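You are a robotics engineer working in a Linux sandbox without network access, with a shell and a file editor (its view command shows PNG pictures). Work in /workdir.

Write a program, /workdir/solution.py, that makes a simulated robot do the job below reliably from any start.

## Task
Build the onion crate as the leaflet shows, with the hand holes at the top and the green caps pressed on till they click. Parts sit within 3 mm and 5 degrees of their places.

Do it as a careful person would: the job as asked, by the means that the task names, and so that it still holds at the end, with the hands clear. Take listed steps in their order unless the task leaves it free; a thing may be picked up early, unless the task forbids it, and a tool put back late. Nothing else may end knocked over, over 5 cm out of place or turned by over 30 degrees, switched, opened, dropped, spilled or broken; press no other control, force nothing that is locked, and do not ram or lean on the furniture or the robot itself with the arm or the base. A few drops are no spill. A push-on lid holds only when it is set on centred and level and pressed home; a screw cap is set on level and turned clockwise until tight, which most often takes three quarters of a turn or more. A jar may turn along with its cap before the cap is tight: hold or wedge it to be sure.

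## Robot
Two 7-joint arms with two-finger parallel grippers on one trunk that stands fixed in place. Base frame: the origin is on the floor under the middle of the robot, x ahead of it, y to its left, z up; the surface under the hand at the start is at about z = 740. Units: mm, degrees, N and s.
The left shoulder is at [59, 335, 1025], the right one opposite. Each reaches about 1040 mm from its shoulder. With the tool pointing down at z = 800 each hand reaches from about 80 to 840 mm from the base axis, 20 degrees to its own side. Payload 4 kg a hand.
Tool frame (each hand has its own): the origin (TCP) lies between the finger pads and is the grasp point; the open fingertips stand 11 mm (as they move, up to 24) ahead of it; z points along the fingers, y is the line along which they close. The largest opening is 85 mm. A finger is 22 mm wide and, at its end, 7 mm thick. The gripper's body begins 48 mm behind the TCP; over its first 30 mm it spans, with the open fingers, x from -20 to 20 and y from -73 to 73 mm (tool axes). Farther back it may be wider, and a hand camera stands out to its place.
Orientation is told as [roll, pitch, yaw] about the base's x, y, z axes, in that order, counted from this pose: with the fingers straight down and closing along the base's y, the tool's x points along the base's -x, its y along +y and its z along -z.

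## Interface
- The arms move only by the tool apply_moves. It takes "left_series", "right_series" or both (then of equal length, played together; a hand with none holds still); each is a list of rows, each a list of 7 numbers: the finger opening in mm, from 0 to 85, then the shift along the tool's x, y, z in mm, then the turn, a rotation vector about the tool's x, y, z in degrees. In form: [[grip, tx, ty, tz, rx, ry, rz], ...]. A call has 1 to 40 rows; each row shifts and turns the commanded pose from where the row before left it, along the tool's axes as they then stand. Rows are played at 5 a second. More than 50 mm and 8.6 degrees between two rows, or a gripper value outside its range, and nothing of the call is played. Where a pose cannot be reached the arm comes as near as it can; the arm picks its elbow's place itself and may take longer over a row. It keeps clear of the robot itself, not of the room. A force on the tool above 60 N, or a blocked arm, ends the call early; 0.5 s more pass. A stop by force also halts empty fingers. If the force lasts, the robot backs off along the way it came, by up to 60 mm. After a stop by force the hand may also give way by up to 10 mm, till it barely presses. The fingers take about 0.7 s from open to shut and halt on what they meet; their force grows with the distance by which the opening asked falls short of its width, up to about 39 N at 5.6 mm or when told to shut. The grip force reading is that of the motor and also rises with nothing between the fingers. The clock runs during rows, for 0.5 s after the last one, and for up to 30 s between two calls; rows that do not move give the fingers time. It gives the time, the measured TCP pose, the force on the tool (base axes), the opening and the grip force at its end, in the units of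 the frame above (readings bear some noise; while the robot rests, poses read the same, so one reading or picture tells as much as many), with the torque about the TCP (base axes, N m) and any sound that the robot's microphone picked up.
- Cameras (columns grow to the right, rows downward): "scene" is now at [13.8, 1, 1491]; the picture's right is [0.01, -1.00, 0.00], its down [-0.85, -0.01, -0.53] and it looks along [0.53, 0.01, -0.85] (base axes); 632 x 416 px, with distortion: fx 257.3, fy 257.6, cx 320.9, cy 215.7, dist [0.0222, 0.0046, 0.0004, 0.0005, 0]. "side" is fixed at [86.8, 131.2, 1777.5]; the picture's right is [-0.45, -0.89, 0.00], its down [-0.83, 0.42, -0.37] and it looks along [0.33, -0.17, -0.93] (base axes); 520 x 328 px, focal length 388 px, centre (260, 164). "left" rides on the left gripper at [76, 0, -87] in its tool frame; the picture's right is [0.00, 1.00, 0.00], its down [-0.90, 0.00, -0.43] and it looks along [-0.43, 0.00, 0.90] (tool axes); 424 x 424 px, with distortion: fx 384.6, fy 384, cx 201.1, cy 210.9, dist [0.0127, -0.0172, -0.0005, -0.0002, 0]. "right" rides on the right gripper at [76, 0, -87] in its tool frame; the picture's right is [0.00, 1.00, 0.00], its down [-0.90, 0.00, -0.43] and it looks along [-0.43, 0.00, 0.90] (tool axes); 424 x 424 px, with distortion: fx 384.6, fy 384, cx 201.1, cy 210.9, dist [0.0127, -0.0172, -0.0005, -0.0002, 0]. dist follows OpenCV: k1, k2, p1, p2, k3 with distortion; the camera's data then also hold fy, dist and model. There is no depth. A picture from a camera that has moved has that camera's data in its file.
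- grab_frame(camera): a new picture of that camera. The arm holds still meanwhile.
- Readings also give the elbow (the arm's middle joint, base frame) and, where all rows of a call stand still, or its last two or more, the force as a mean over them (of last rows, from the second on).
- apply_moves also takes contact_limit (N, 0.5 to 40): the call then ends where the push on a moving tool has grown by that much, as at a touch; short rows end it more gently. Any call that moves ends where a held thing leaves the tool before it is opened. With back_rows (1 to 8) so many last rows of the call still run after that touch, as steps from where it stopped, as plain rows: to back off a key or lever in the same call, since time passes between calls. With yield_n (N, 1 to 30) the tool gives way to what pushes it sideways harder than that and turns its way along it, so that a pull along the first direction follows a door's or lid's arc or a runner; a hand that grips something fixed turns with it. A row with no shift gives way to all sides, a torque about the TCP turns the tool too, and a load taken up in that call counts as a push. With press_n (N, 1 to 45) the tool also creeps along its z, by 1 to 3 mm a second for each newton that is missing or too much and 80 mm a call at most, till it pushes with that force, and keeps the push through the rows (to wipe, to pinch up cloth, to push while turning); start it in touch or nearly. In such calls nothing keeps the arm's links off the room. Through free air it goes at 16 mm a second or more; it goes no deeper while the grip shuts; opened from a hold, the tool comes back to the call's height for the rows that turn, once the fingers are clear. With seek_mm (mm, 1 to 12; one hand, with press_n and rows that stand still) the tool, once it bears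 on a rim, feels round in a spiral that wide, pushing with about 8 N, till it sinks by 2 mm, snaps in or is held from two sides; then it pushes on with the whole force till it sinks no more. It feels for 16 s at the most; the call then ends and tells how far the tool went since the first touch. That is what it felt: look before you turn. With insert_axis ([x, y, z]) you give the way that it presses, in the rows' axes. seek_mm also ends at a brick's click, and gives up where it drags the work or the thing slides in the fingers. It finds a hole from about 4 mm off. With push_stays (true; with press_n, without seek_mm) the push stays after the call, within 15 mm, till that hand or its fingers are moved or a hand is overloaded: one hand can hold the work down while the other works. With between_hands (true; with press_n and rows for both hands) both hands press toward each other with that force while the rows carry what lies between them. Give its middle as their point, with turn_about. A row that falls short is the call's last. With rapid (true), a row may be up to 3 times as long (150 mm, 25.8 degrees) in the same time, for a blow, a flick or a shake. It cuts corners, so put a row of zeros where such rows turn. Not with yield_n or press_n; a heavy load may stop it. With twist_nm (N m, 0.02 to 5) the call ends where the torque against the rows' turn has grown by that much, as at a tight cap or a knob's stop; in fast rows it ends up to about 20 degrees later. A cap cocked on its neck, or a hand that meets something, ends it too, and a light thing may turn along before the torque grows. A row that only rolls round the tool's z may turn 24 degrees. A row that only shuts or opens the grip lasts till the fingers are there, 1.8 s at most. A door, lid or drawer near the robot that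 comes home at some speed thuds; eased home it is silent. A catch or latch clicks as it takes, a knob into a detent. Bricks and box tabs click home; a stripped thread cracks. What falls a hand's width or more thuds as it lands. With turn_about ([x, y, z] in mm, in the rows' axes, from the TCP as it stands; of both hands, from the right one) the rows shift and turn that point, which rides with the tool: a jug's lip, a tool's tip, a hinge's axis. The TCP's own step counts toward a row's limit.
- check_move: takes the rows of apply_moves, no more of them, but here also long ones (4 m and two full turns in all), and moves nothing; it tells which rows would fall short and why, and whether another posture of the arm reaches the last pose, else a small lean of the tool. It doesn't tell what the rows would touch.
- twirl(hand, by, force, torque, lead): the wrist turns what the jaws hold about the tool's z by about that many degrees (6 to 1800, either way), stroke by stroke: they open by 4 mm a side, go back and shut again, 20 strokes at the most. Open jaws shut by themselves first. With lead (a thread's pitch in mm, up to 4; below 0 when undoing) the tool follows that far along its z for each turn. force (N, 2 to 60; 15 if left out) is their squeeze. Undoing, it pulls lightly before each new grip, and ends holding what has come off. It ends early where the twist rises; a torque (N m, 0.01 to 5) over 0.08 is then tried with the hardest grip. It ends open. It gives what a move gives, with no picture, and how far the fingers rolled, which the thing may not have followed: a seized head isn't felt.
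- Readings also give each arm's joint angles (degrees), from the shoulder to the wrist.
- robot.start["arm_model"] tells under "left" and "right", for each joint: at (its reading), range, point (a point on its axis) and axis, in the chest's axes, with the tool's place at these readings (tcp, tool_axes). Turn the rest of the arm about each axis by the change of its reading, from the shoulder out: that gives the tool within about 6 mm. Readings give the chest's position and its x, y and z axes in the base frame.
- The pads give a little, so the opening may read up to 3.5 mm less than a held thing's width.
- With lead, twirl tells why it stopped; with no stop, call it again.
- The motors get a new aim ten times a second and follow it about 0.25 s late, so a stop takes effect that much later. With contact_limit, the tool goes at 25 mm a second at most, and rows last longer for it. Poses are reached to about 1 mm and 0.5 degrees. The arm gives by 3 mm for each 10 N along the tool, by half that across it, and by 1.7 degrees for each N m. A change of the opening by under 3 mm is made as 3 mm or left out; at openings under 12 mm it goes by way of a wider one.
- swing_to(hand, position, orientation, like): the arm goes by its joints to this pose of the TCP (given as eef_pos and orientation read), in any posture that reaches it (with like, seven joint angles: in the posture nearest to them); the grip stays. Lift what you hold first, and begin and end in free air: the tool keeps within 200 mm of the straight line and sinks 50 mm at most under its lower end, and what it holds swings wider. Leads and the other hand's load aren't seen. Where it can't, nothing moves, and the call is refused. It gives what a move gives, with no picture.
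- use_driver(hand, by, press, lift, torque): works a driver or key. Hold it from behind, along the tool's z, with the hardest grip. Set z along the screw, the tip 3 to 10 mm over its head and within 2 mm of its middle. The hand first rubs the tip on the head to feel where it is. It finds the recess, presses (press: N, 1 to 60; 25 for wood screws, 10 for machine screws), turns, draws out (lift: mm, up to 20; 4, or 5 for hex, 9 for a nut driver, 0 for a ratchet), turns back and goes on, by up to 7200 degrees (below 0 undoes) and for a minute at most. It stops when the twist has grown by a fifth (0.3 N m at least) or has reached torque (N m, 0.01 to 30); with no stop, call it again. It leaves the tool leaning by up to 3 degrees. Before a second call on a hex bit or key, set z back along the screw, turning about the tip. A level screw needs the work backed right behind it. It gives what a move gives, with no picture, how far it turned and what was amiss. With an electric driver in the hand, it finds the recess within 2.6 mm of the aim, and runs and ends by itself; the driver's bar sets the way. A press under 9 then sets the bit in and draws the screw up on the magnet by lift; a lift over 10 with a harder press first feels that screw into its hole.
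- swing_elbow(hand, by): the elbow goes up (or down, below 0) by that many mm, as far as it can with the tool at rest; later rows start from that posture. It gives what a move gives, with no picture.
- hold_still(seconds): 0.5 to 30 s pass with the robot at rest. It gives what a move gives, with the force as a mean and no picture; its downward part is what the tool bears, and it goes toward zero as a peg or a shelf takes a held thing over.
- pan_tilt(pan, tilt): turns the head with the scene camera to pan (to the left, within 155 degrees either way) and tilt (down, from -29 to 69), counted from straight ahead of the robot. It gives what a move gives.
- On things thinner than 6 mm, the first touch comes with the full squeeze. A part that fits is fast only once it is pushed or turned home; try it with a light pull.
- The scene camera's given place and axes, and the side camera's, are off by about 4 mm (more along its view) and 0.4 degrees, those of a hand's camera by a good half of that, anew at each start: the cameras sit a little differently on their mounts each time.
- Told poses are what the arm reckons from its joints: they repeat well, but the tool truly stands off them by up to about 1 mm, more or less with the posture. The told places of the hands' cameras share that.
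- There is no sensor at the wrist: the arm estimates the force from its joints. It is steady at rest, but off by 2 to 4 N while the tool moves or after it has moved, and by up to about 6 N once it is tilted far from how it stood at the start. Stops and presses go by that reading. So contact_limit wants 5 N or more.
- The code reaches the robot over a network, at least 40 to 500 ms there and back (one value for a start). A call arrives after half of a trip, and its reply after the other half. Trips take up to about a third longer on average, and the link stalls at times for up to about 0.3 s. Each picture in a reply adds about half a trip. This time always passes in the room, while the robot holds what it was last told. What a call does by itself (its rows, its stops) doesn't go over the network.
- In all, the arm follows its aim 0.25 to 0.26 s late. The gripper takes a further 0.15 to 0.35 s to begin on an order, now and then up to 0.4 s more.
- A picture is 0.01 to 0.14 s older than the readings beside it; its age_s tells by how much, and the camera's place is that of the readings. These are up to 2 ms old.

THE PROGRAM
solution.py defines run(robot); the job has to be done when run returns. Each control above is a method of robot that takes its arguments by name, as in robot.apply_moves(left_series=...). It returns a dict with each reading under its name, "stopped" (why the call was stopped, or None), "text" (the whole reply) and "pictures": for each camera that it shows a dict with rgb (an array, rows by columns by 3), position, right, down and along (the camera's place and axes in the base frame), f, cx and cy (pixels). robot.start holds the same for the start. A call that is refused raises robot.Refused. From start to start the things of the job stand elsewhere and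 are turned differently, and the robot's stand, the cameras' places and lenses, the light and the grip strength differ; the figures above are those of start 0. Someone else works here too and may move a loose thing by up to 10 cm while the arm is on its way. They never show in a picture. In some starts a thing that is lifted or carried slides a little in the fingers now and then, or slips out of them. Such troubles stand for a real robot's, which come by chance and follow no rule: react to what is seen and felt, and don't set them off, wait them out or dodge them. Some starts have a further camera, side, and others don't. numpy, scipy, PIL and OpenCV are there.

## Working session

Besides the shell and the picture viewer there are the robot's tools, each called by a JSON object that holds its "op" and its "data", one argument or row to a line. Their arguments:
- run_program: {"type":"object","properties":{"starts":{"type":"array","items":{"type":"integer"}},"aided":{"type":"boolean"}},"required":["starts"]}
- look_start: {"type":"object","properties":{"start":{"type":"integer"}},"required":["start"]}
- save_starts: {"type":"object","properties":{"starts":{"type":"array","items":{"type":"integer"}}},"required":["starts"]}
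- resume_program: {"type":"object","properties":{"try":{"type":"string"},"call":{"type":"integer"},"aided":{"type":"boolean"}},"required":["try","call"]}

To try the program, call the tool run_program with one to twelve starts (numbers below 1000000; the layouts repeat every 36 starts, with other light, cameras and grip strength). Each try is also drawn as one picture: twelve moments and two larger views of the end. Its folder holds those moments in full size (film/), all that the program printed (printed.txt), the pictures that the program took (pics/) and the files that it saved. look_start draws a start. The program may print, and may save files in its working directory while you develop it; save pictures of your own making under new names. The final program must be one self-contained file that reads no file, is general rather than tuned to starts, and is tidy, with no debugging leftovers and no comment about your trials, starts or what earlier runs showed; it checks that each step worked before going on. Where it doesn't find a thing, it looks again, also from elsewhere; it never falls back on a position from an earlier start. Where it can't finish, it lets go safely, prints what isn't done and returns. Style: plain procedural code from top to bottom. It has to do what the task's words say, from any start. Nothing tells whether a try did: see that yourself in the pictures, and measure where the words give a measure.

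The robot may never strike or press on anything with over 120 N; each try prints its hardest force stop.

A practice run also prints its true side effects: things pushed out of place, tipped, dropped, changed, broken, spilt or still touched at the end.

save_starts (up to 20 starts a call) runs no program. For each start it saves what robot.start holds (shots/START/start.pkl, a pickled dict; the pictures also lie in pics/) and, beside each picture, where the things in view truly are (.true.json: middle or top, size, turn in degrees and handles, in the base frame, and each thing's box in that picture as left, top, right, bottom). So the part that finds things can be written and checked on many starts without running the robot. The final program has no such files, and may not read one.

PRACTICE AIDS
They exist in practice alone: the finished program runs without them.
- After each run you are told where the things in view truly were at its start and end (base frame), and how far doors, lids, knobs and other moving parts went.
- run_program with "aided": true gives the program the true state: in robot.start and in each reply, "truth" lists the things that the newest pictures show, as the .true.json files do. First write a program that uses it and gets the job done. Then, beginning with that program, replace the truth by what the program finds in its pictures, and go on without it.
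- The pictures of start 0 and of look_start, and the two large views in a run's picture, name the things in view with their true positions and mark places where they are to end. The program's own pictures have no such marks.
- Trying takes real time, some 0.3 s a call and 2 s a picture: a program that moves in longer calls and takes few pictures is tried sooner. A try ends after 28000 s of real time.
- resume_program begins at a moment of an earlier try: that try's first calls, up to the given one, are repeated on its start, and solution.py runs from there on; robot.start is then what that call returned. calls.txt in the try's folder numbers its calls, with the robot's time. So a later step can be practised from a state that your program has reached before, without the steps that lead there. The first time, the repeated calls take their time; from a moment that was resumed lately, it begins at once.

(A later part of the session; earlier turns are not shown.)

View /workdir/view/m0.png

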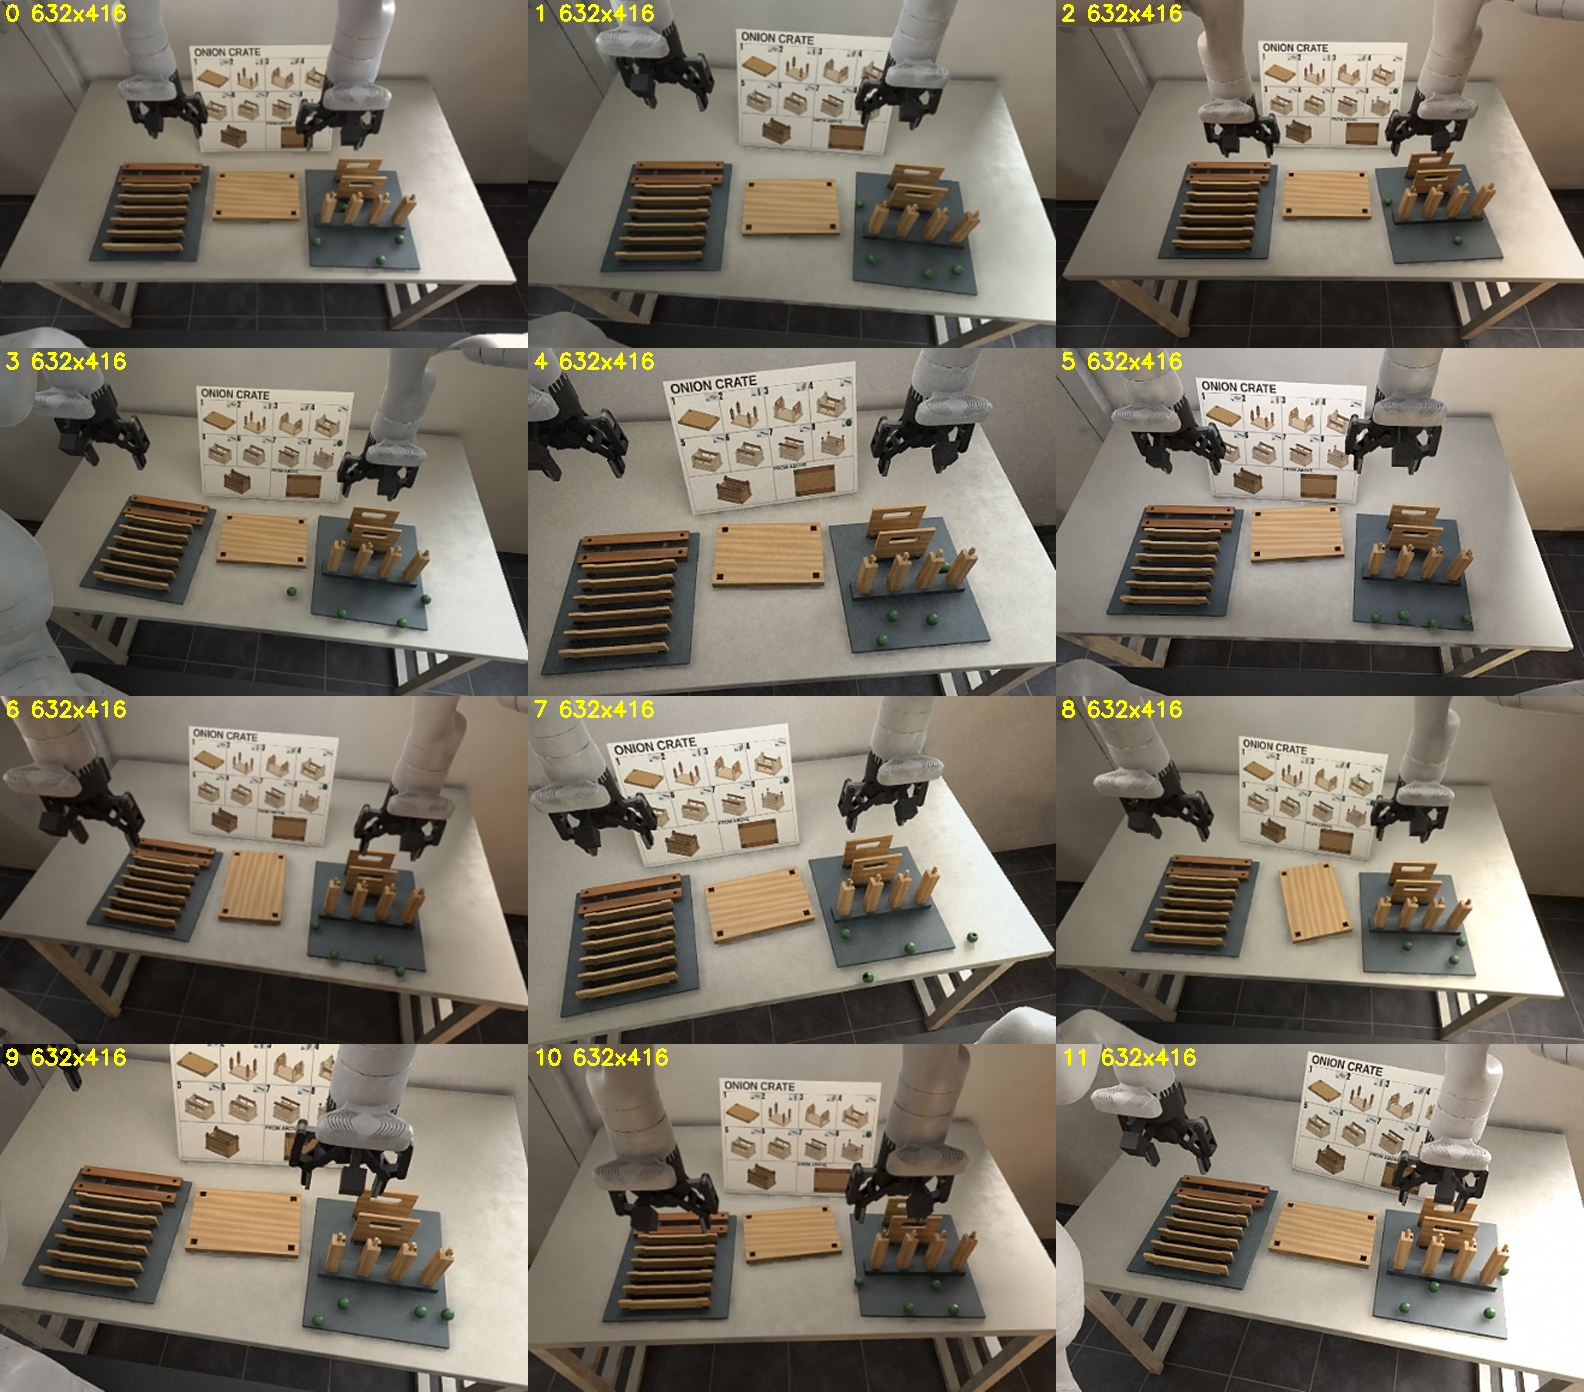

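View /workdir/view/m1.png

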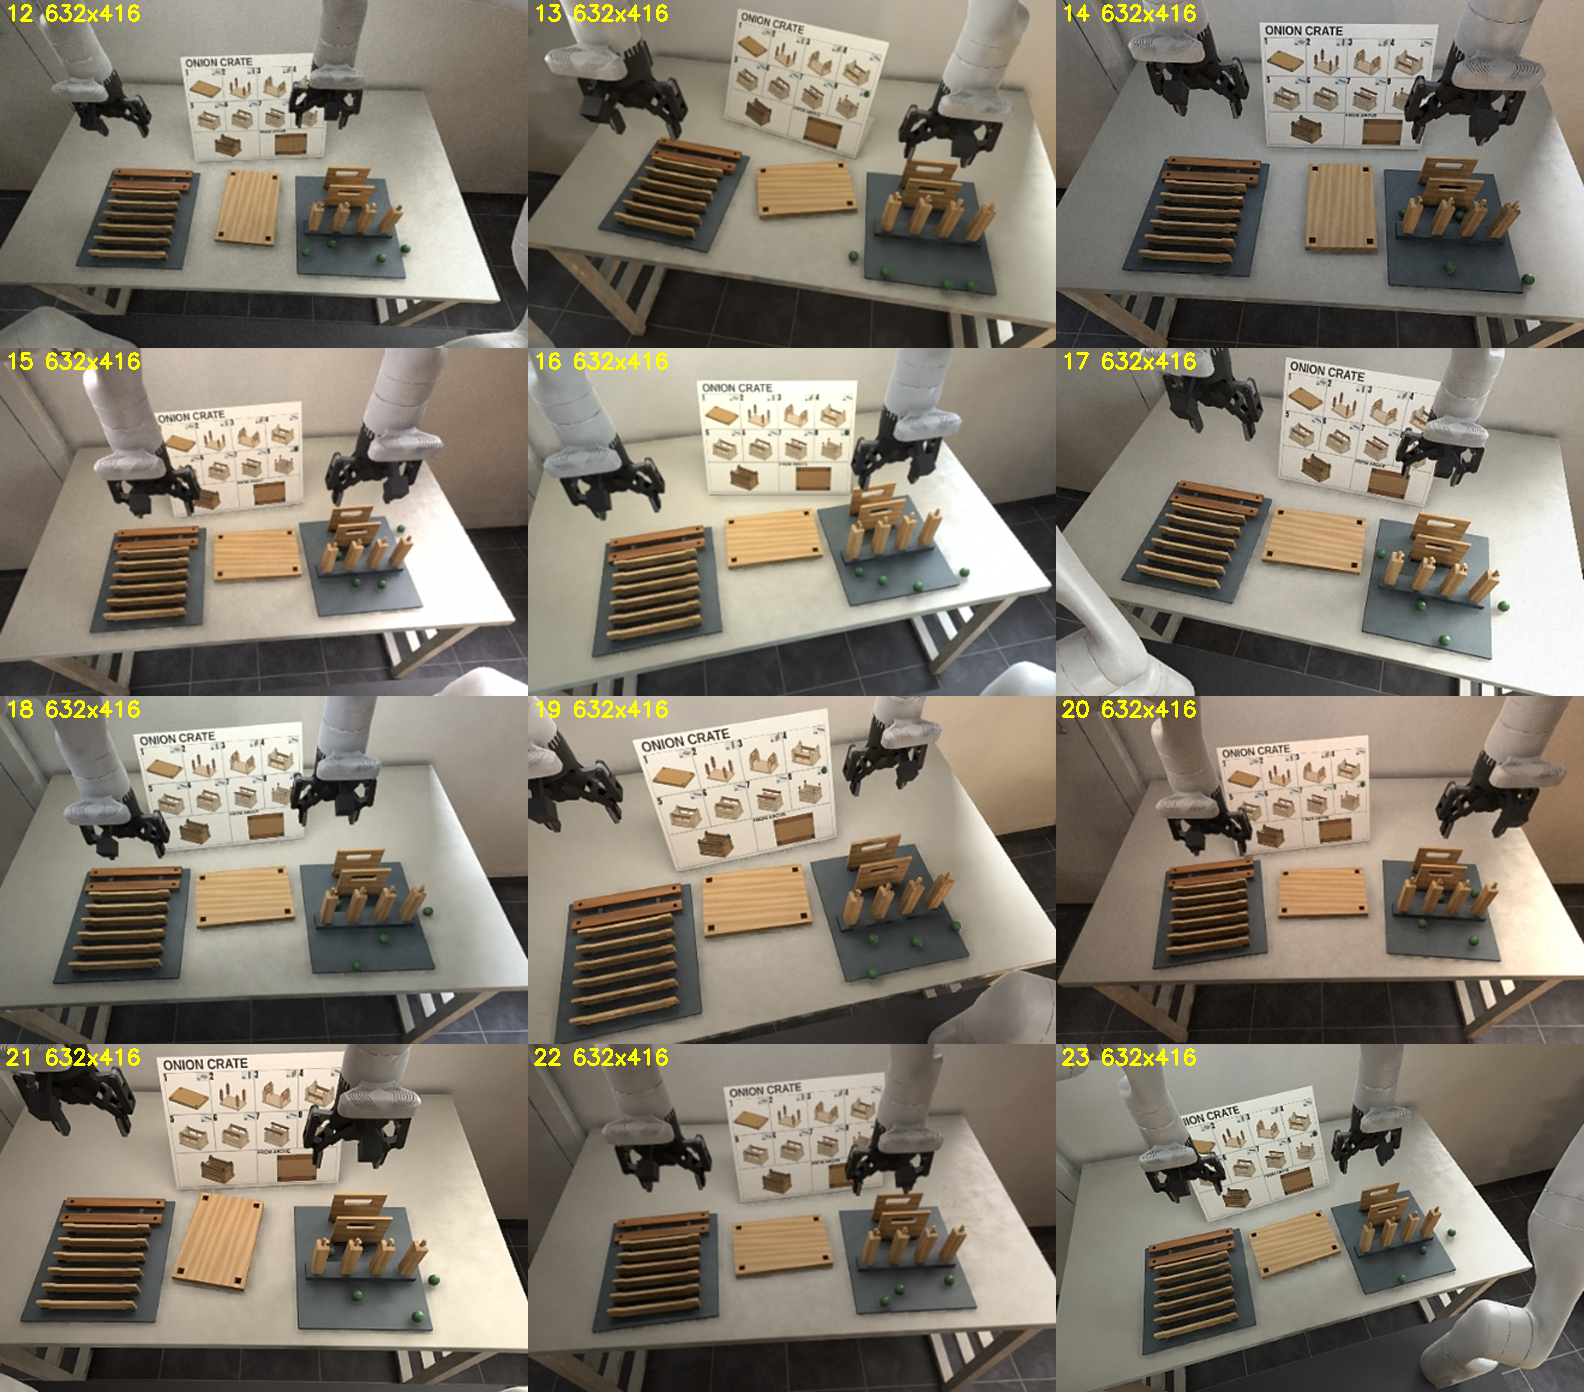

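View /workdir/view/m2.png

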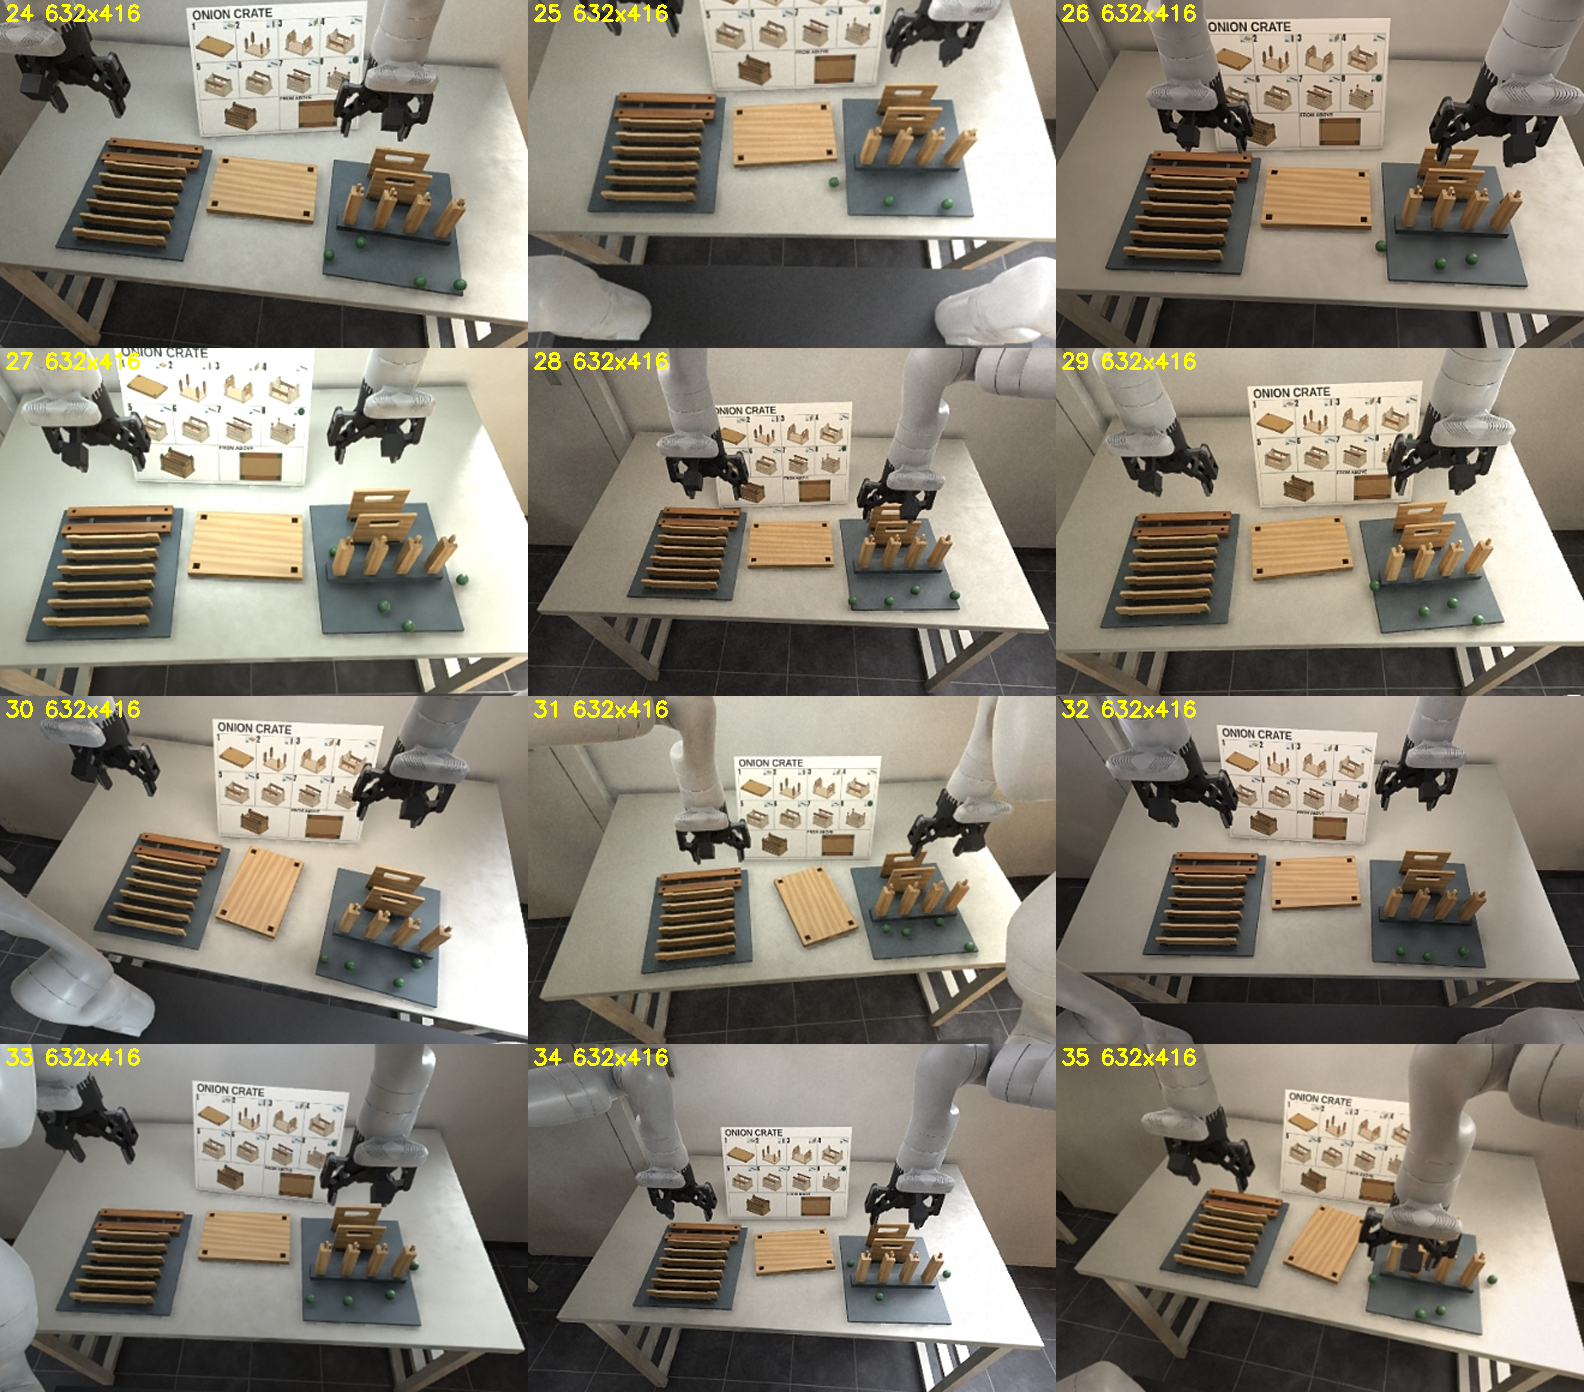

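```bash
cd /workdir; python3 - <<'E'
import json,glob,pickle,numpy as np
for s in range(36):
    th={}
    for f in glob.glob(f'shots/{s}/pics/*.true.json'):
        for t in json.load(open(f))['things']:
            th[(t['name'],tuple(t['centre']))]=t
    def g(n,i=0):
        L=[t for k,t in th.items() if k[0]==n]
        if not L: return None
        t=L[i]; return (int(t['centre'][0]),int(t['centre'][1]),int(t['yaw']))
    caps=[(t['centre'],t['tilt']) for k,t in th.items() if k[0]=='ball cap']
    print(s,'B',g('bottom board'),'P',g('corner post'),'S',g('slat'),caps, len(th))
E
```

```text
0 B (535, 30, -90) P (446, -158, -91) S (360, 320, -90) [([380.0, -130.0, 759.0], 0)] 16
1 B (479, 42, -85) P (419, -167, -93) S (311, 335, -85) [([495.0, -137.0, 759.0], 0)] 16
2 B (585, -20, -90) P (501, -224, -86) S (410, 270, -90) [([552.0, -191.0, 759.0], 0)] 16
3 B (545, 76, -88) P (465, -115, -92) S (363, 392, -94) [([389.0, -16.0, 752.0], 106)] 16
4 B (524, 17, -93) P (408, -178, -89) S (310, 320, -90) [([294.0, -198.0, 759.0], 0)] 16
5 B (524, 79, -84) P (407, -121, -93) S (311, 373, -89) [([285.0, -123.0, 759.0], 0)] 16
6 B (631, 142, -177) P (562, -65, -90) S (460, 412, -93) [([512.0, -35.0, 759.0], 0)] 16
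7 B (532, -19, -84) P (460, -214, -90) S (361, 274, -88) [([403.0, -206.0, 759.0], 0)] 16
8 B (518, 54, -163) P (442, -128, -88) S (360, 370, -90) [([495.0, -134.0, 759.0], 0)] 16
9 B (503, 133, -85) P (410, -64, -90) S (310, 420, -90) [([291.0, -49.0, 759.0], 0)] 16
10 B (677, -16, -84) P (555, -218, -92) S (460, 270, -90) [([511.0, -174.0, 759.0], 0)] 16
11 B (635, 130, -90) P (561, -57, -89) S (463, 418, -89) [([458.0, -81.0, 759.0], 0)] 16
12 B (481, 67, -4) P (410, -114, -90) S (310, 370, -90) [([336.0, -93.0, 759.0], 0)] 16
13 B (648, 82, -75) P (549, -124, -88) S (463, 412, -94) [([466.0, -57.0, 751.0], 0)] 16
14 B (529, -11, 2) P (460, -164, -90) S (360, 320, -90) [([508.0, -160.0, 759.0], 0)] 16
15 B (535, -20, -90) P (460, -209, -89) S (360, 270, -90) [([506.0, -253.0, 759.0], 0)] 16
16 B (622, -77, -93) P (510, -264, -90) S (410, 220, -90) [([460.0, -266.0, 759.0], 0)] 16
17 B (493, 133, -86) P (410, -64, -90) S (310, 420, -90) [([481.0, -35.0, 759.0], 0)] 16
18 B (549, 35, -86) P (460, -164, -90) S (360, 320, -90) [([507.0, -201.0, 759.0], 0)] 16
19 B (469, -18, -94) P (360, -214, -90) S (260, 270, -90) [([232.0, -225.0, 759.0], 0)] 16
20 B (591, -6, -89) P (522, -220, -95) S (413, 277, -81) [([474.0, -266.0, 759.0], 0)] 16
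21 B (488, 107, 170) P (399, -113, -90) S (310, 370, -90) [([447.0, -146.0, 759.0], 0)] 16
22 B (589, -4, -85) P (510, -214, -90) S (411, 287, -85) [([401.0, -237.0, 759.0], 0)] 16
23 B (498, -70, -84) P (411, -262, -90) S (310, 220, -90) [([456.0, -282.0, 759.0], 0)] 16
24 B (590, 84, -91) P (513, -113, -93) S (410, 370, -90) [([424.0, -73.0, 759.0], 0)] 16
25 B (489, 29, -85) P (410, -164, -90) S (310, 320, -90) [([358.0, -90.0, 752.0], 106)] 16
26 B (582, 34, -89) P (510, -164, -90) S (410, 320, -90) [([456.0, -108.0, 751.0], 0)] 16
27 B (490, 28, -94) P (410, -164, -90) S (310, 320, -90) [([461.0, -162.0, 759.0], 0)] 16
28 B (624, 35, -87) P (545, -169, -87) S (460, 320, -90) [([433.0, -134.0, 759.0], 0)] 16
29 B (541, 40, -83) P (440, -175, -85) S (362, 341, -89) [([419.0, -135.0, 759.0], 0)] 16
30 B (430, 112, 170) P (352, -116, -94) S (260, 370, -90) [([264.0, -75.0, 759.0], 0)] 16
31 B (557, -109, 17) P (497, -287, -89) S (410, 211, -87) [([448.0, -295.0, 759.0], 0)] 16
32 B (503, 29, -86) P (398, -169, -92) S (310, 320, -90) [([294.0, -190.0, 759.0], 0)] 16
33 B (573, 85, -91) P (460, -114, -90) S (360, 392, -91) [([382.0, -86.0, 759.0], 0)] 16
34 B (656, 44, -80) P (548, -159, -88) S (462, 343, -89) [([609.0, -136.0, 759.0], 0)] 16
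35 B (626, 125, -12) P (559, -58, -90) S (462, 413, -89) [([520.0, -16.0, 759.0], 0)] 16
```

```bash
cd /workdir; cat > tools/base.py <<'E'
import numpy as np, cv2, pickle
from scipy.spatial.transform import Rotation as Rot
R0=np.diag([-1.0,1.0,-1.0])
S={}
def rmat(o): return Rot.from_euler('xyz',o,degrees=True).as_matrix()@R0
def upd(r):
    S['r']=r
    return r
def pose(h):
    r=S['r']; return np.array(r[h+'_eef_pos'],float),rmat(r[h+'_orientation'])
def rows_to(p0,Ra,p1,Rb,grip,step=40,astep=8):
    rv=Rot.from_matrix(Ra.T@Rb).as_rotvec(degrees=True)
    n=max(1,int(np.ceil(np.linalg.norm(p1-p0)/step)),int(np.ceil(np.linalg.norm(rv)/astep)))
    rows=[];R=Ra
    for i in range(n):
        d=R.T@((p1-p0)/n)
        rows.append([float(grip),*map(float,d),*map(float,rv/n)])
        R=R@Rot.from_rotvec(rv/n,degrees=True).as_matrix()
    return rows
def go(robot,h,p,o,grip=85,step=40,**kw):
    p0,Ra=pose(h)
    Rb=rmat(o) if len(np.shape(o))==1 else o
    rows=rows_to(p0,Ra,np.array(p,float),Rb,grip,step)
    for i in range(0,len(rows),40):
        r=upd(robot.apply_moves(**{h+'_series':rows[i:i+40]},**kw))
        if r['stopped']: break
    print('go',h,np.round(p,1),'->',r[h+'_eef_pos'],r[h+'_orientation'],'F',r[h+'_ft_force'],'gap',r[h+'_finger_gap'],r['stopped'],'t',r['time_s'],list(r.get('pictures',{})))
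    return r
def camgo(robot,h,target,dist,o,grip=85):
    R=rmat(o); al=R@np.array([-0.43,0,0.903]); c=np.array(target,float)-al*dist
    return go(robot,h,c-R@np.array([76,0,-87.]),o,grip)
def snap(robot,cam,name):
    r=robot.grab_frame(camera=cam)
    p=r['pictures'][cam]
    pickle.dump(p,open(name+'.pkl','wb'))
    cv2.imwrite(name+'.png',p['rgb'][:,:,::-1])
    return p
E
cat tools/base.py > solution.py; cat >> solution.py <<'E'
def run(robot):
    upd(robot.start)
    print([a for a in dir(robot) if not a.startswith('_')])
    r=go(robot,'left',[450,330,1080],[0,0,0])
    print(r['text']); print(list(r))
    r=robot.grab_frame(camera='scene'); print(r['text']); print(list(r))
    for i,(y,z,x) in enumerate([(130,930,775),(30,930,775),(-70,930,775),(130,860,750),(30,860,750),(-70,860,750),(120,790,725),(-40,790,725)]):
        camgo(robot,'right',[x,y,z+10],215,[0,-35,0])
        snap(robot,'right',f'leaf{i}')
    go(robot,'right',[450,-100,1000],[0,0,0])
    for i,y in enumerate([-158,-222,-286,-350]):
        go(robot,'right',[470,y,915],[0,0,0])
        snap(robot,'right',f'post{i}')
    go(robot,'right',[470,-250,1000],[0,0,0])
    camgo(robot,'right',[445,-250,800],300,[0,-35,0]); snap(robot,'right','postside')
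    camgo(robot,'right',[445,-190,820],200,[0,-35,0]); snap(robot,'right','postside2')
    go(robot,'right',[450,-100,1000],[0,0,0])
    camgo(robot,'right',[445,-158,820],220,[0,-35,-90]); snap(robot,'right','postside3')
    camgo(robot,'right',[550,-200,800],240,[0,-35,-90]); snap(robot,'right','endside')
    go(robot,'right',[450,-100,1000],[0,0,0])
    go(robot,'right',[450,-300,1050],[0,0,0])
    camgo(robot,'left',[400,260,765],200,[0,0,0]); snap(robot,'left','slat0')
    camgo(robot,'left',[580,260,765],200,[0,0,0]); snap(robot,'left','slat1')
    camgo(robot,'left',[380,320,765],260,[0,-35,0]); snap(robot,'left','slat2')
    camgo(robot,'left',[540,260,765],260,[0,-35,90]); snap(robot,'left','slat3')
    camgo(robot,'left',[470,130,758],140,[0,0,0]); snap(robot,'left','hole')
E
```

```text
(no output)
```

{"op": "run_program", "data": {
  "starts": [0],
  "aided": true
}}

```text
start 0: the program ran to its end; ended at 76 s after 49 calls; force stops 0; side effects: none; picture: runs/003_start0/film.png
truly, at the start (base frame, mm): bottom board middle [535.0, 30.0, 749.0], turned -90.0 degrees; slat middle [360.0, 320.0, 765.0], turned -90.0 degrees; slat middle [398.0, 320.0, 765.0], turned -90.0 degrees; slat middle [436.0, 320.0, 765.0], turned -90.0 degrees; slat middle [474.0, 320.0, 765.0], turned -90.0 degrees; slat middle [512.0, 320.0, 765.0], turned -90.0 degrees; slat middle [550.0, 320.0, 765.0], turned -90.0 degrees; top rail middle [582.0, 320.0, 761.0], turned -90.0 degrees; top rail middle [630.0, 320.0, 761.0], turned -90.0 degrees; corner post middle [446.0, -158.0, 820.0], turned -91.0 degrees; corner post middle [445.0, -222.0, 820.0], turned -91.0 degrees; corner post middle [443.0, -286.0, 820.0], turned -91.0 degrees;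 corner post middle [442.0, -350.0, 820.0], turned -91.0 degrees; end board middle [524.0, -256.0, 799.0], turned -91.0 degrees; end board middle [589.0, -257.0, 799.0], turned -91.0 degrees; ball cap middle [380.0, -130.0, 759.0], turned -152.0 degrees
truly, at the end (base frame, mm): bottom board middle [535.0, 30.0, 749.0], turned -90.0 degrees; slat middle [360.0, 320.0, 765.0], turned -90.0 degrees; slat middle [398.0, 320.0, 765.0], turned -90.0 degrees; slat middle [436.0, 320.0, 765.0], turned -90.0 degrees; slat middle [474.0, 320.0, 765.0], turned -90.0 degrees; slat middle [512.0, 320.0, 765.0], turned -90.0 degrees; slat middle [550.0, 320.0, 765.0], turned -90.0 degrees; top rail middle [582.0, 320.0, 761.0], turned -90.0 degrees; top rail middle [630.0, 320.0, 761.0], turned -90.0 degrees; corner post middle [446.0, -158.0, 820.0], turned -91.0 degrees; corner post middle [445.0, -222.0, 820.0], turned -91.0 degrees; corner post middle [443.0, -286.0, 820.0], turned -91.0 degrees; corner post middle [442.0, -350.0, 820.0], turned -91.0 degrees; end board middle [524.0, -256.0, 799.0], turned -91.0 degrees; end board middle [589.0, -257.0, 799.0], turned -91.0 degrees; ball cap middle [380.0, -130.0, 759.0], turned -152.0 degrees
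48.3] -> [673.8, 30.6, 947.7] [0.2, -35.0, 0.0] F [0.6, -0.5, 3.6] gap 85.3 None t 14.8 []
go right [675.1 -70.  948.3] -> [675.5, -69.3, 947.8] [0.0, -34.9, 0.0] F [1.1, -0.2, 3.3] gap 85.3 None t 17.4 []
go right [650.1 120.  878.3] -> [651.3, 119.5, 879.5] [0.0, -34.9, 0.0] F [-0.5, -0.1, 1.1] gap 85.3 None t 20.7 []
go right [650.1 -40.  878.3] -> [648.5, -39.4, 876.7] [-0.1, -35.0, 0.0] F [0.1, -0.3, 2.5] gap 85.3 None t 23.6 []
go right [ 450 -100 1000] -> [449.1, -100.4, 999.5] [0.0, -0.2, -0.1] F [-2.1, 1.3, 1.6] gap 85.3 None t 27.1 []
go right [ 470 -158  915] -> [470.5, -157.3, 915.3] [0.0, 0.0, 0.0] F [-0.6, 2.1, 4.3] gap 85.3 None t 28.5 []
go right [ 470 -222  915] -> [469.8, -222.5, 915.4] [0.1, -0.1, 0.0] F [-1.4, 0.6, 1.1] gap 85.3 None t 30.2 []
go right [ 470 -286  915] -> [469.9, -286.0, 915.5] [0.1, -0.1, 0.0] F [-0.4, 0.5, 4.0] gap 85.3 None t 31.9 []
go right [ 470 -350  915] -> [470.3, -350.0, 915.2] [0.0, 0.4, 0.0] F [0.7, 1.7, 4.8] gap 85.3 None t 33.6 []
go right [ 470 -250 1000] -> [469.6, -250.0, 999.0] [-0.2, -0.2, -0.1] F [1.6, -0.4, 0.4] gap 85.3 None t 36.5 []
go right [ 296.1 -250.   920.2] -> [331.4, -249.6, 936.8] [-0.2, -27.9, 0.1] F [-0.9, -2.4, 1.4] gap 85.3 None t 39.2 []
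go right [ 383.1 -190.   890.9] -> [372.8, -202.3, 902.0] [-0.3, -33.0, 0.2] F [0.8, -0.7, 2.5] gap 85.3 None t 43.0 []
go right [ 450 -100 1000] -> [450.2, -101.4, 1001.0] [0.3, -0.3, -0.1] F [-1.6, 0.1, 1.5] gap 85.3 None t 46.6 []
go right [445.  -78.7 900.8] -> [444.6, -78.7, 900.6] [0.1, -35.3, -90.1] F [-0.7, -1.1, 3.3] gap 85.3 None t 49.9 []
go right [ 550.  -103.3  890.7] -> [548.8, -101.7, 890.6] [0.0, -34.8, -89.9] F [0.0, -1.8, 3.0] gap 85.3 None t 52.6 []
go right [ 450 -100 1000] -> [451.1, -101.1, 999.7] [0.1, 0.1, -0.3] F [-0.3, -0.8, 1.2] gap 85.3 None t 57.1 []
go right [ 450 -300 1050] -> [450.2, -269.6, 1042.8] [-0.4, 0.0, 0.2] F [-0.5, 2.1, 2.3] gap 85.3 None t 59.2 []
go left [390.  260.  858.6] -> [389.6, 260.2, 858.3] [0.1, 0.1, 0.0] F [-0.2, -1.9, 0.2] gap 85.3 None t 61.2 []
go left [570.  260.  858.6] -> [570.3, 259.1, 859.2] [0.0, 0.3, 0.0] F [0.5, -2.0, 0.0] gap 85.3 None t 63.5 []
go left [265.9 320.  865.5] -> [379.4, 299.2, 862.6] [-0.2, -22.4, -0.1] F [1.4, -1.0, 0.5] gap 85.3 None t 67.8 []
go left [540.  145.9 865.5] -> [539.9, 144.5, 864.4] [0.4, -35.3, 89.7] F [0.3, -3.7, 2.4] gap 85.3 None t 71.5 []
go left [485.8 130.  797.4] -> [485.9, 130.3, 798.4] [0.0, -0.3, -0.1] F [0.0, -1.5, 0.8] gap 85.3 None t 75.2 []
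```

```bash
cd /workdir; ls runs/003_start0 runs/003_start0/pics | tr '\n' ' '; head -c 3500 runs/003_start0/printed.txt; head -8 runs/003_start0/calls.txt | cut -c1-300; cat > tools/grid.py <<'E'
import cv2,sys,numpy as np
# grid.py out cols scale [rot] files...
out,cols,sc,rot=sys.argv[1],int(sys.argv[2]),float(sys.argv[3]),int(sys.argv[4])
ims=[]
for f in sys.argv[5:]:
    im=cv2.imread(f)
    if rot: im=im[::-1,::-1]
    im=cv2.resize(im,None,fx=sc,fy=sc,interpolation=cv2.INTER_CUBIC if sc>1 else cv2.INTER_AREA)
    cv2.putText(im,f.split('/')[-1][:-4],(3,14),0,0.45,(0,255,255),1)
    ims.append(im)
H=max(i.shape[0] for i in ims);W=max(i.shape[1] for i in ims)
ims=[cv2.copyMakeBorder(i,0,H-i.shape[0],0,W-i.shape[1],0) for i in ims]
while len(ims)%cols: ims.append(np.zeros_like(ims[0]))
cv2.imwrite(out,np.vstack([np.hstack(ims[i:i+cols]) for i in range(0,len(ims),cols)]))
E
cd runs/003_start0; python3 ../../tools/grid.py ../../view/a.png 3 1.3 1 leaf[0-5].png
```

```text
runs/003_start0: calls.txt endside.pkl endside.png film film.png hole.pkl hole.png leaf0.pkl leaf0.png leaf1.pkl leaf1.png leaf2.pkl leaf2.png leaf3.pkl leaf3.png leaf4.pkl leaf4.png leaf5.pkl leaf5.png leaf6.pkl leaf6.png leaf7.pkl leaf7.png pics post0.pkl post0.png post1.pkl post1.png post2.pkl post2.png post3.pkl post3.png postside.pkl postside.png postside2.pkl postside2.png postside3.pkl postside3.png printed.txt slat0.pkl slat0.png slat1.pkl slat1.png slat2.pkl slat2.png slat3.pkl slat3.png solution.py  runs/003_start0/pics: 000_left.json 000_left.png 000_right.json 000_right.png 000_scene.json 000_scene.png 000_side.json 000_side.png 002_scene.json 002_scene.png 004_right.json 004_right.png 007_right.json 007_right.png 009_right.json 009_right.png 012_right.json 012_right.png 014_right.json 014_right.png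 016_right.json 016_right.png 019_right.json 019_right.png 021_right.json 021_right.png 025_right.json 025_right.png 027_right.json 027_right.png 029_right.json 029_right.png 032_right.json 032_right.png 036_right.json 036_right.png 038_right.json 038_right.png 042_right.json 042_right.png 045_right.json 045_right.png 050_left.json 050_left.png 052_left.json 052_left.png 055_left.json 055_left.png 057_left.json 057_left.png 060_left.json 060_left.png ['Refused', 'start']
go left [ 450  330 1080] -> [449.8, 330.3, 1080.4] [-0.2, -0.2, 0.0] F [1.8, -1.2, 0.9] gap 85.3 None t 1.5 []
time_s: 1.5
left_eef_pos: [449.8, 330.3, 1080.4]
left_orientation: [-0.2, -0.2, 0.0]
left_ft_force: [1.8, -1.2, 0.9]
left_ft_torque: [0.17, 0.38, 0.02]
left_finger_gap: 85.3
left_grasp_force: 0.2
left_joint angles: [-40.4, 17.7, -54.5, 86.8, 14.3, 82.7, 165.4]
left_elbow: [147.9, 416.1, 1426.9]
right_eef_pos: [442.5, -125.9, 1057.7]
right_orientation: [0.0, 0.0, 0.1]
right_ft_force: [-0.1, 0.2, 0.8]
right_ft_torque: [-0.09, -0.08, -0.01]
right_finger_gap: 85.3
right_grasp_force: 0.1
right_joint angles: [2.0, 21.4, -38.0, 82.7, 13.2, 80.4, 139.8]
right_elbow: [209.9, -332.0, 1418.0]
left joints allow a turn about the tool's z of: [50.0, -360.0]
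chest position: [0.1, 0.2, 1024.6]
chest axes: [[1.0, 0.0, 0.0], [0.0, 1.0, 0.0], [0.0, 0.0, 1.0]]
head pan, tilt: [0.7, 57.7]
['stopped', 'text', 'time_s', 'left_eef_pos', 'left_orientation', 'left_ft_force', 'left_ft_torque', 'left_finger_gap', 'left_grasp_force', 'left_joint angles', 'left_elbow', 'right_eef_pos', 'right_orientation', 'right_ft_force', 'right_ft_torque', 'right_finger_gap', 'right_grasp_force', 'right_joint angles', 'right_elbow', "left joints allow a turn about the tool's z of", 'chest position', 'chest axes', 'head pan, tilt', 'truth', 'pictures']
taken
['stopped', 'text', 'taken', 'truth', 'pictures']
go right [ 700.1  130.  1018.3] -> [700.4, 129.6, 1019.0] [-0.1, -35.0, 0.0] F [-1.3, -1.3, 0.7] gap 85.3 None t 4.8 []
go right [ 700.1   30.  1018.3] -> [699.9, 29.4, 1018.2] [0.0, -35.1, 0.1] F [-1.2, 2.6, 2.0] gap 85.3 None t 6.9 []
go right [ 700.1  -70.  1018.3] -> [700.2, -69.1, 1017.7] [-0.1, -35.1, 0.1] F [-0.8, 0.5, 2.3] gap 85.3 None t 9.6 []
go right [675.1 130.  948.3] -> [676.1, 129.5, 949.3] [0.1, -34.9, -0.1] F [-0.3, 0.7, 0.9] gap 85.3 None t 12.9 []
go right [675.1  30.  948.3] -> [673.8, 30.6, 947.7] [0.2, -35.0, 0.0] F [0.6, -0.5, 3.6] gap 85.3 None t 14.8 []
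go right [675.1 -70.  948.3] -> [675.5, -69.3, 947.8] [0.0, -34.9, 0.0] F [1.1, -0.2, 3.3] gap 85.3 None t 17.4 []
go right [650.1 120.  878.3] -> [651.3, 119.5, 879.5] [0.0, -34.9, 0.0] F [-0.5, -0.1, 1.1] gap 85.3 None t 20.7 []
go right [650.1 -40.  878.3] -> [648.5, -39.4, 876.7] [-0.1, -35.0, 0.0] F [0.1, -0.3, 2.5] gap 85.3 None t 23.6 []
go right [ 450 -100 1000] -> [449.1, -100.4, 999.5] [0.0, -0.2, -0.1] F [-2.1, 1.3, 1.6] gap 85.3 None t 27.1 []
go right [ 470 -158  915] -> [470.5, -157.3, 915.3] [0.0, 0.0, 0.0] F [-0.6, 2.1, 4.3] gap 85.3 None t 28.5 []
go right [ 470 -222  915] -> [469.8, -222.5, 915.4] [0.1, -0.1, 0.0] F [-1.4, 0.6, 1.1] gap 85.3 None t 30.2 []
go right [ 470 -286  915] -> [469.9, -286.0, 915.5] [0.1, -0.1, 0.0] F [-0.4, 0.5, 4.0] gap 85.3 None t 31.9 []
go right [ 470 -350  915] -> [470.3, -350.0, 915.2] [0.0, 0.4, 0.0] F [0.7, 1.7, 4.8] gap 85.3 None t 33.6 []
go right [ 470 -250 1000] -> [469.6, -250.0, 999.0] [-0.2, -0.2, -0.1] F [1.6, -0.4, 0.4] gap 85.3 None t 36.5 []
go right [ 296.1 -250.   920.2] -> [331.4, -249.6, 936.8] [-0.2, -27.9, 0.1] F [-0.9, -2.4, 1.4] gap 85.3 None t 39.2 []
go right [ 383.1 -190.   890.9] -> [372.8, -202.3, 902.0] [-0.3, -33.0, 0.2] F [0.8, -0.7, 2.5] gap 85.3 None t 43.0 []
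go right [ 450 -100 1000] -> [450.2, -101.4, 1001.0] [0.3, -0.3, -0.1] F [-1.6, 0.1, 1.5] gap 85.3 None t 46.6 []
go right [445.  -78.7 900.8] -> [444.6, -78.7, 900.6] [0.1, -35.3, -90.1] F [-0.7, -1.1, 3.3] gap 85.3 None t 49.9 []
go rig1 1.5 s apply_moves
2 1.8 s grab_frame
3 4.8 s apply_moves
4 5.1 s grab_frame
5 6.9 s apply_moves
6 7.2 s grab_frame
7 9.6 s apply_moves
8 9.9 s grab_frame
```

View /workdir/view/a.png

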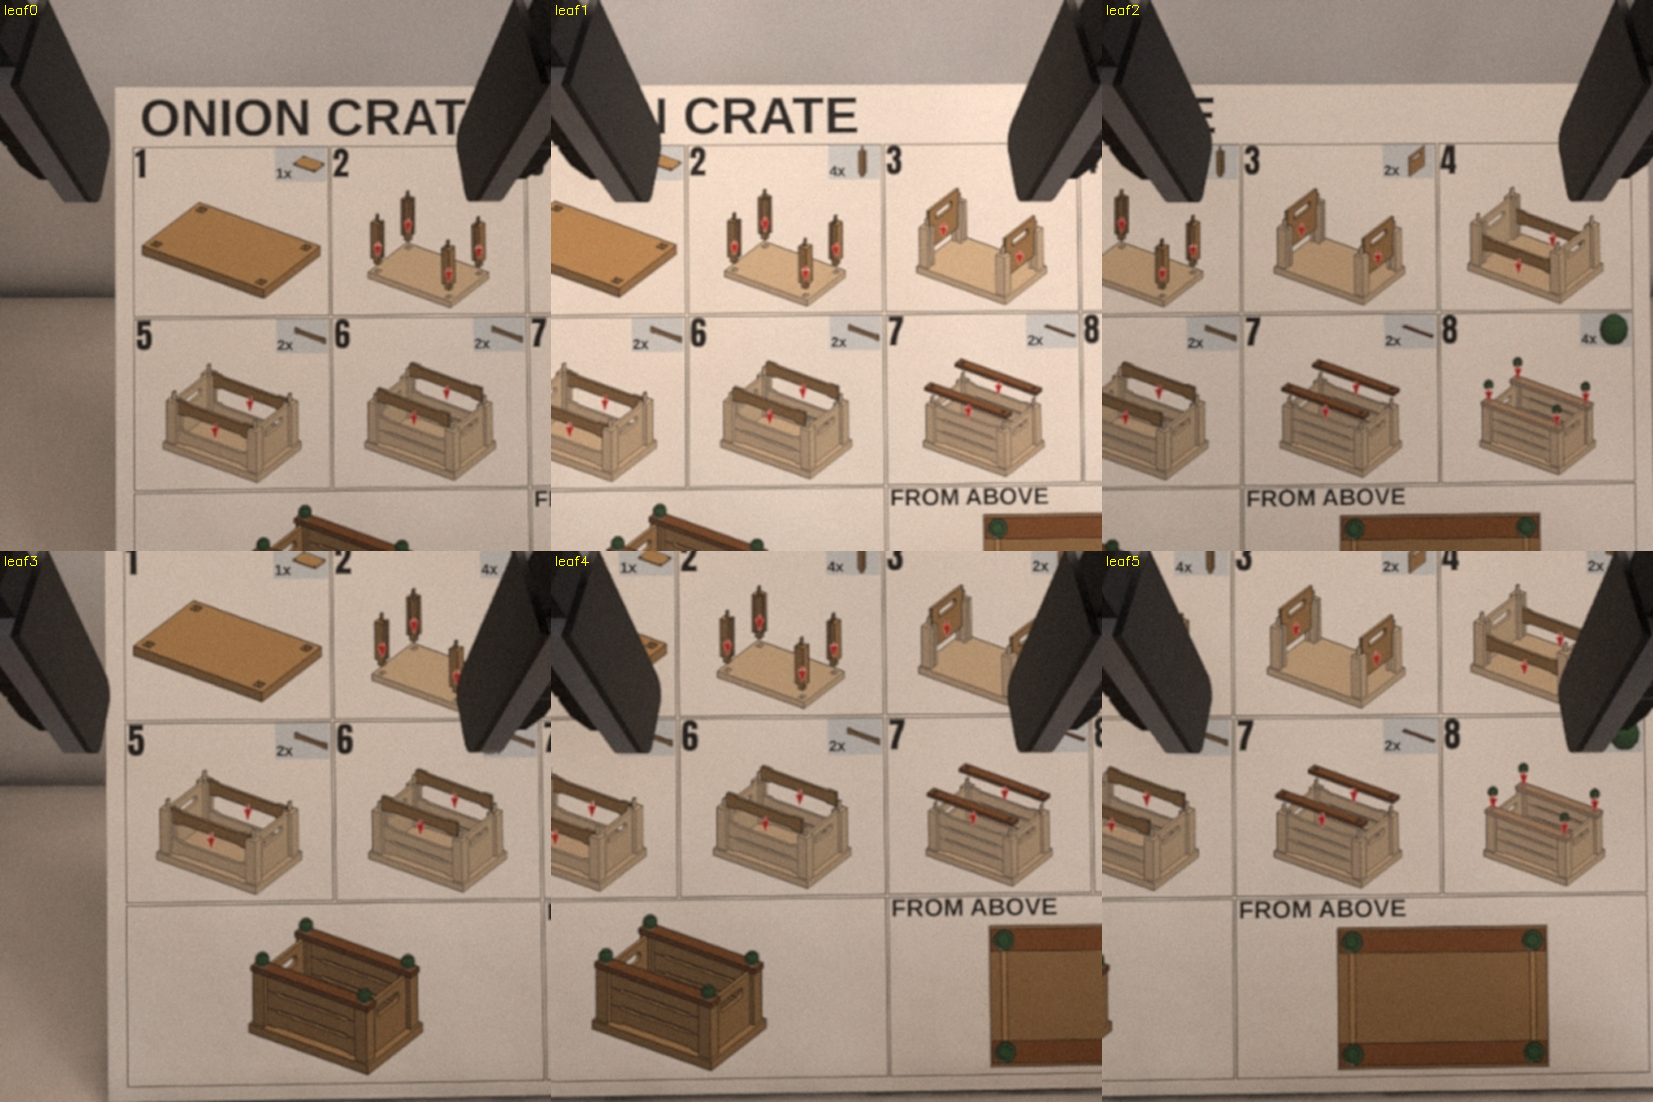

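```bash
cd /workdir/runs/003_start0; python3 ../../tools/grid.py ../../view/a.png 3 1.3 1 post0.png post1.png post2.png postside.png postside2.png postside3.png;  python3 ../../tools/grid.py ../../view/b.png 3 1.3 1 endside.png slat0.png slat1.png slat2.png slat3.png hole.png
```

```text
(no output)
```

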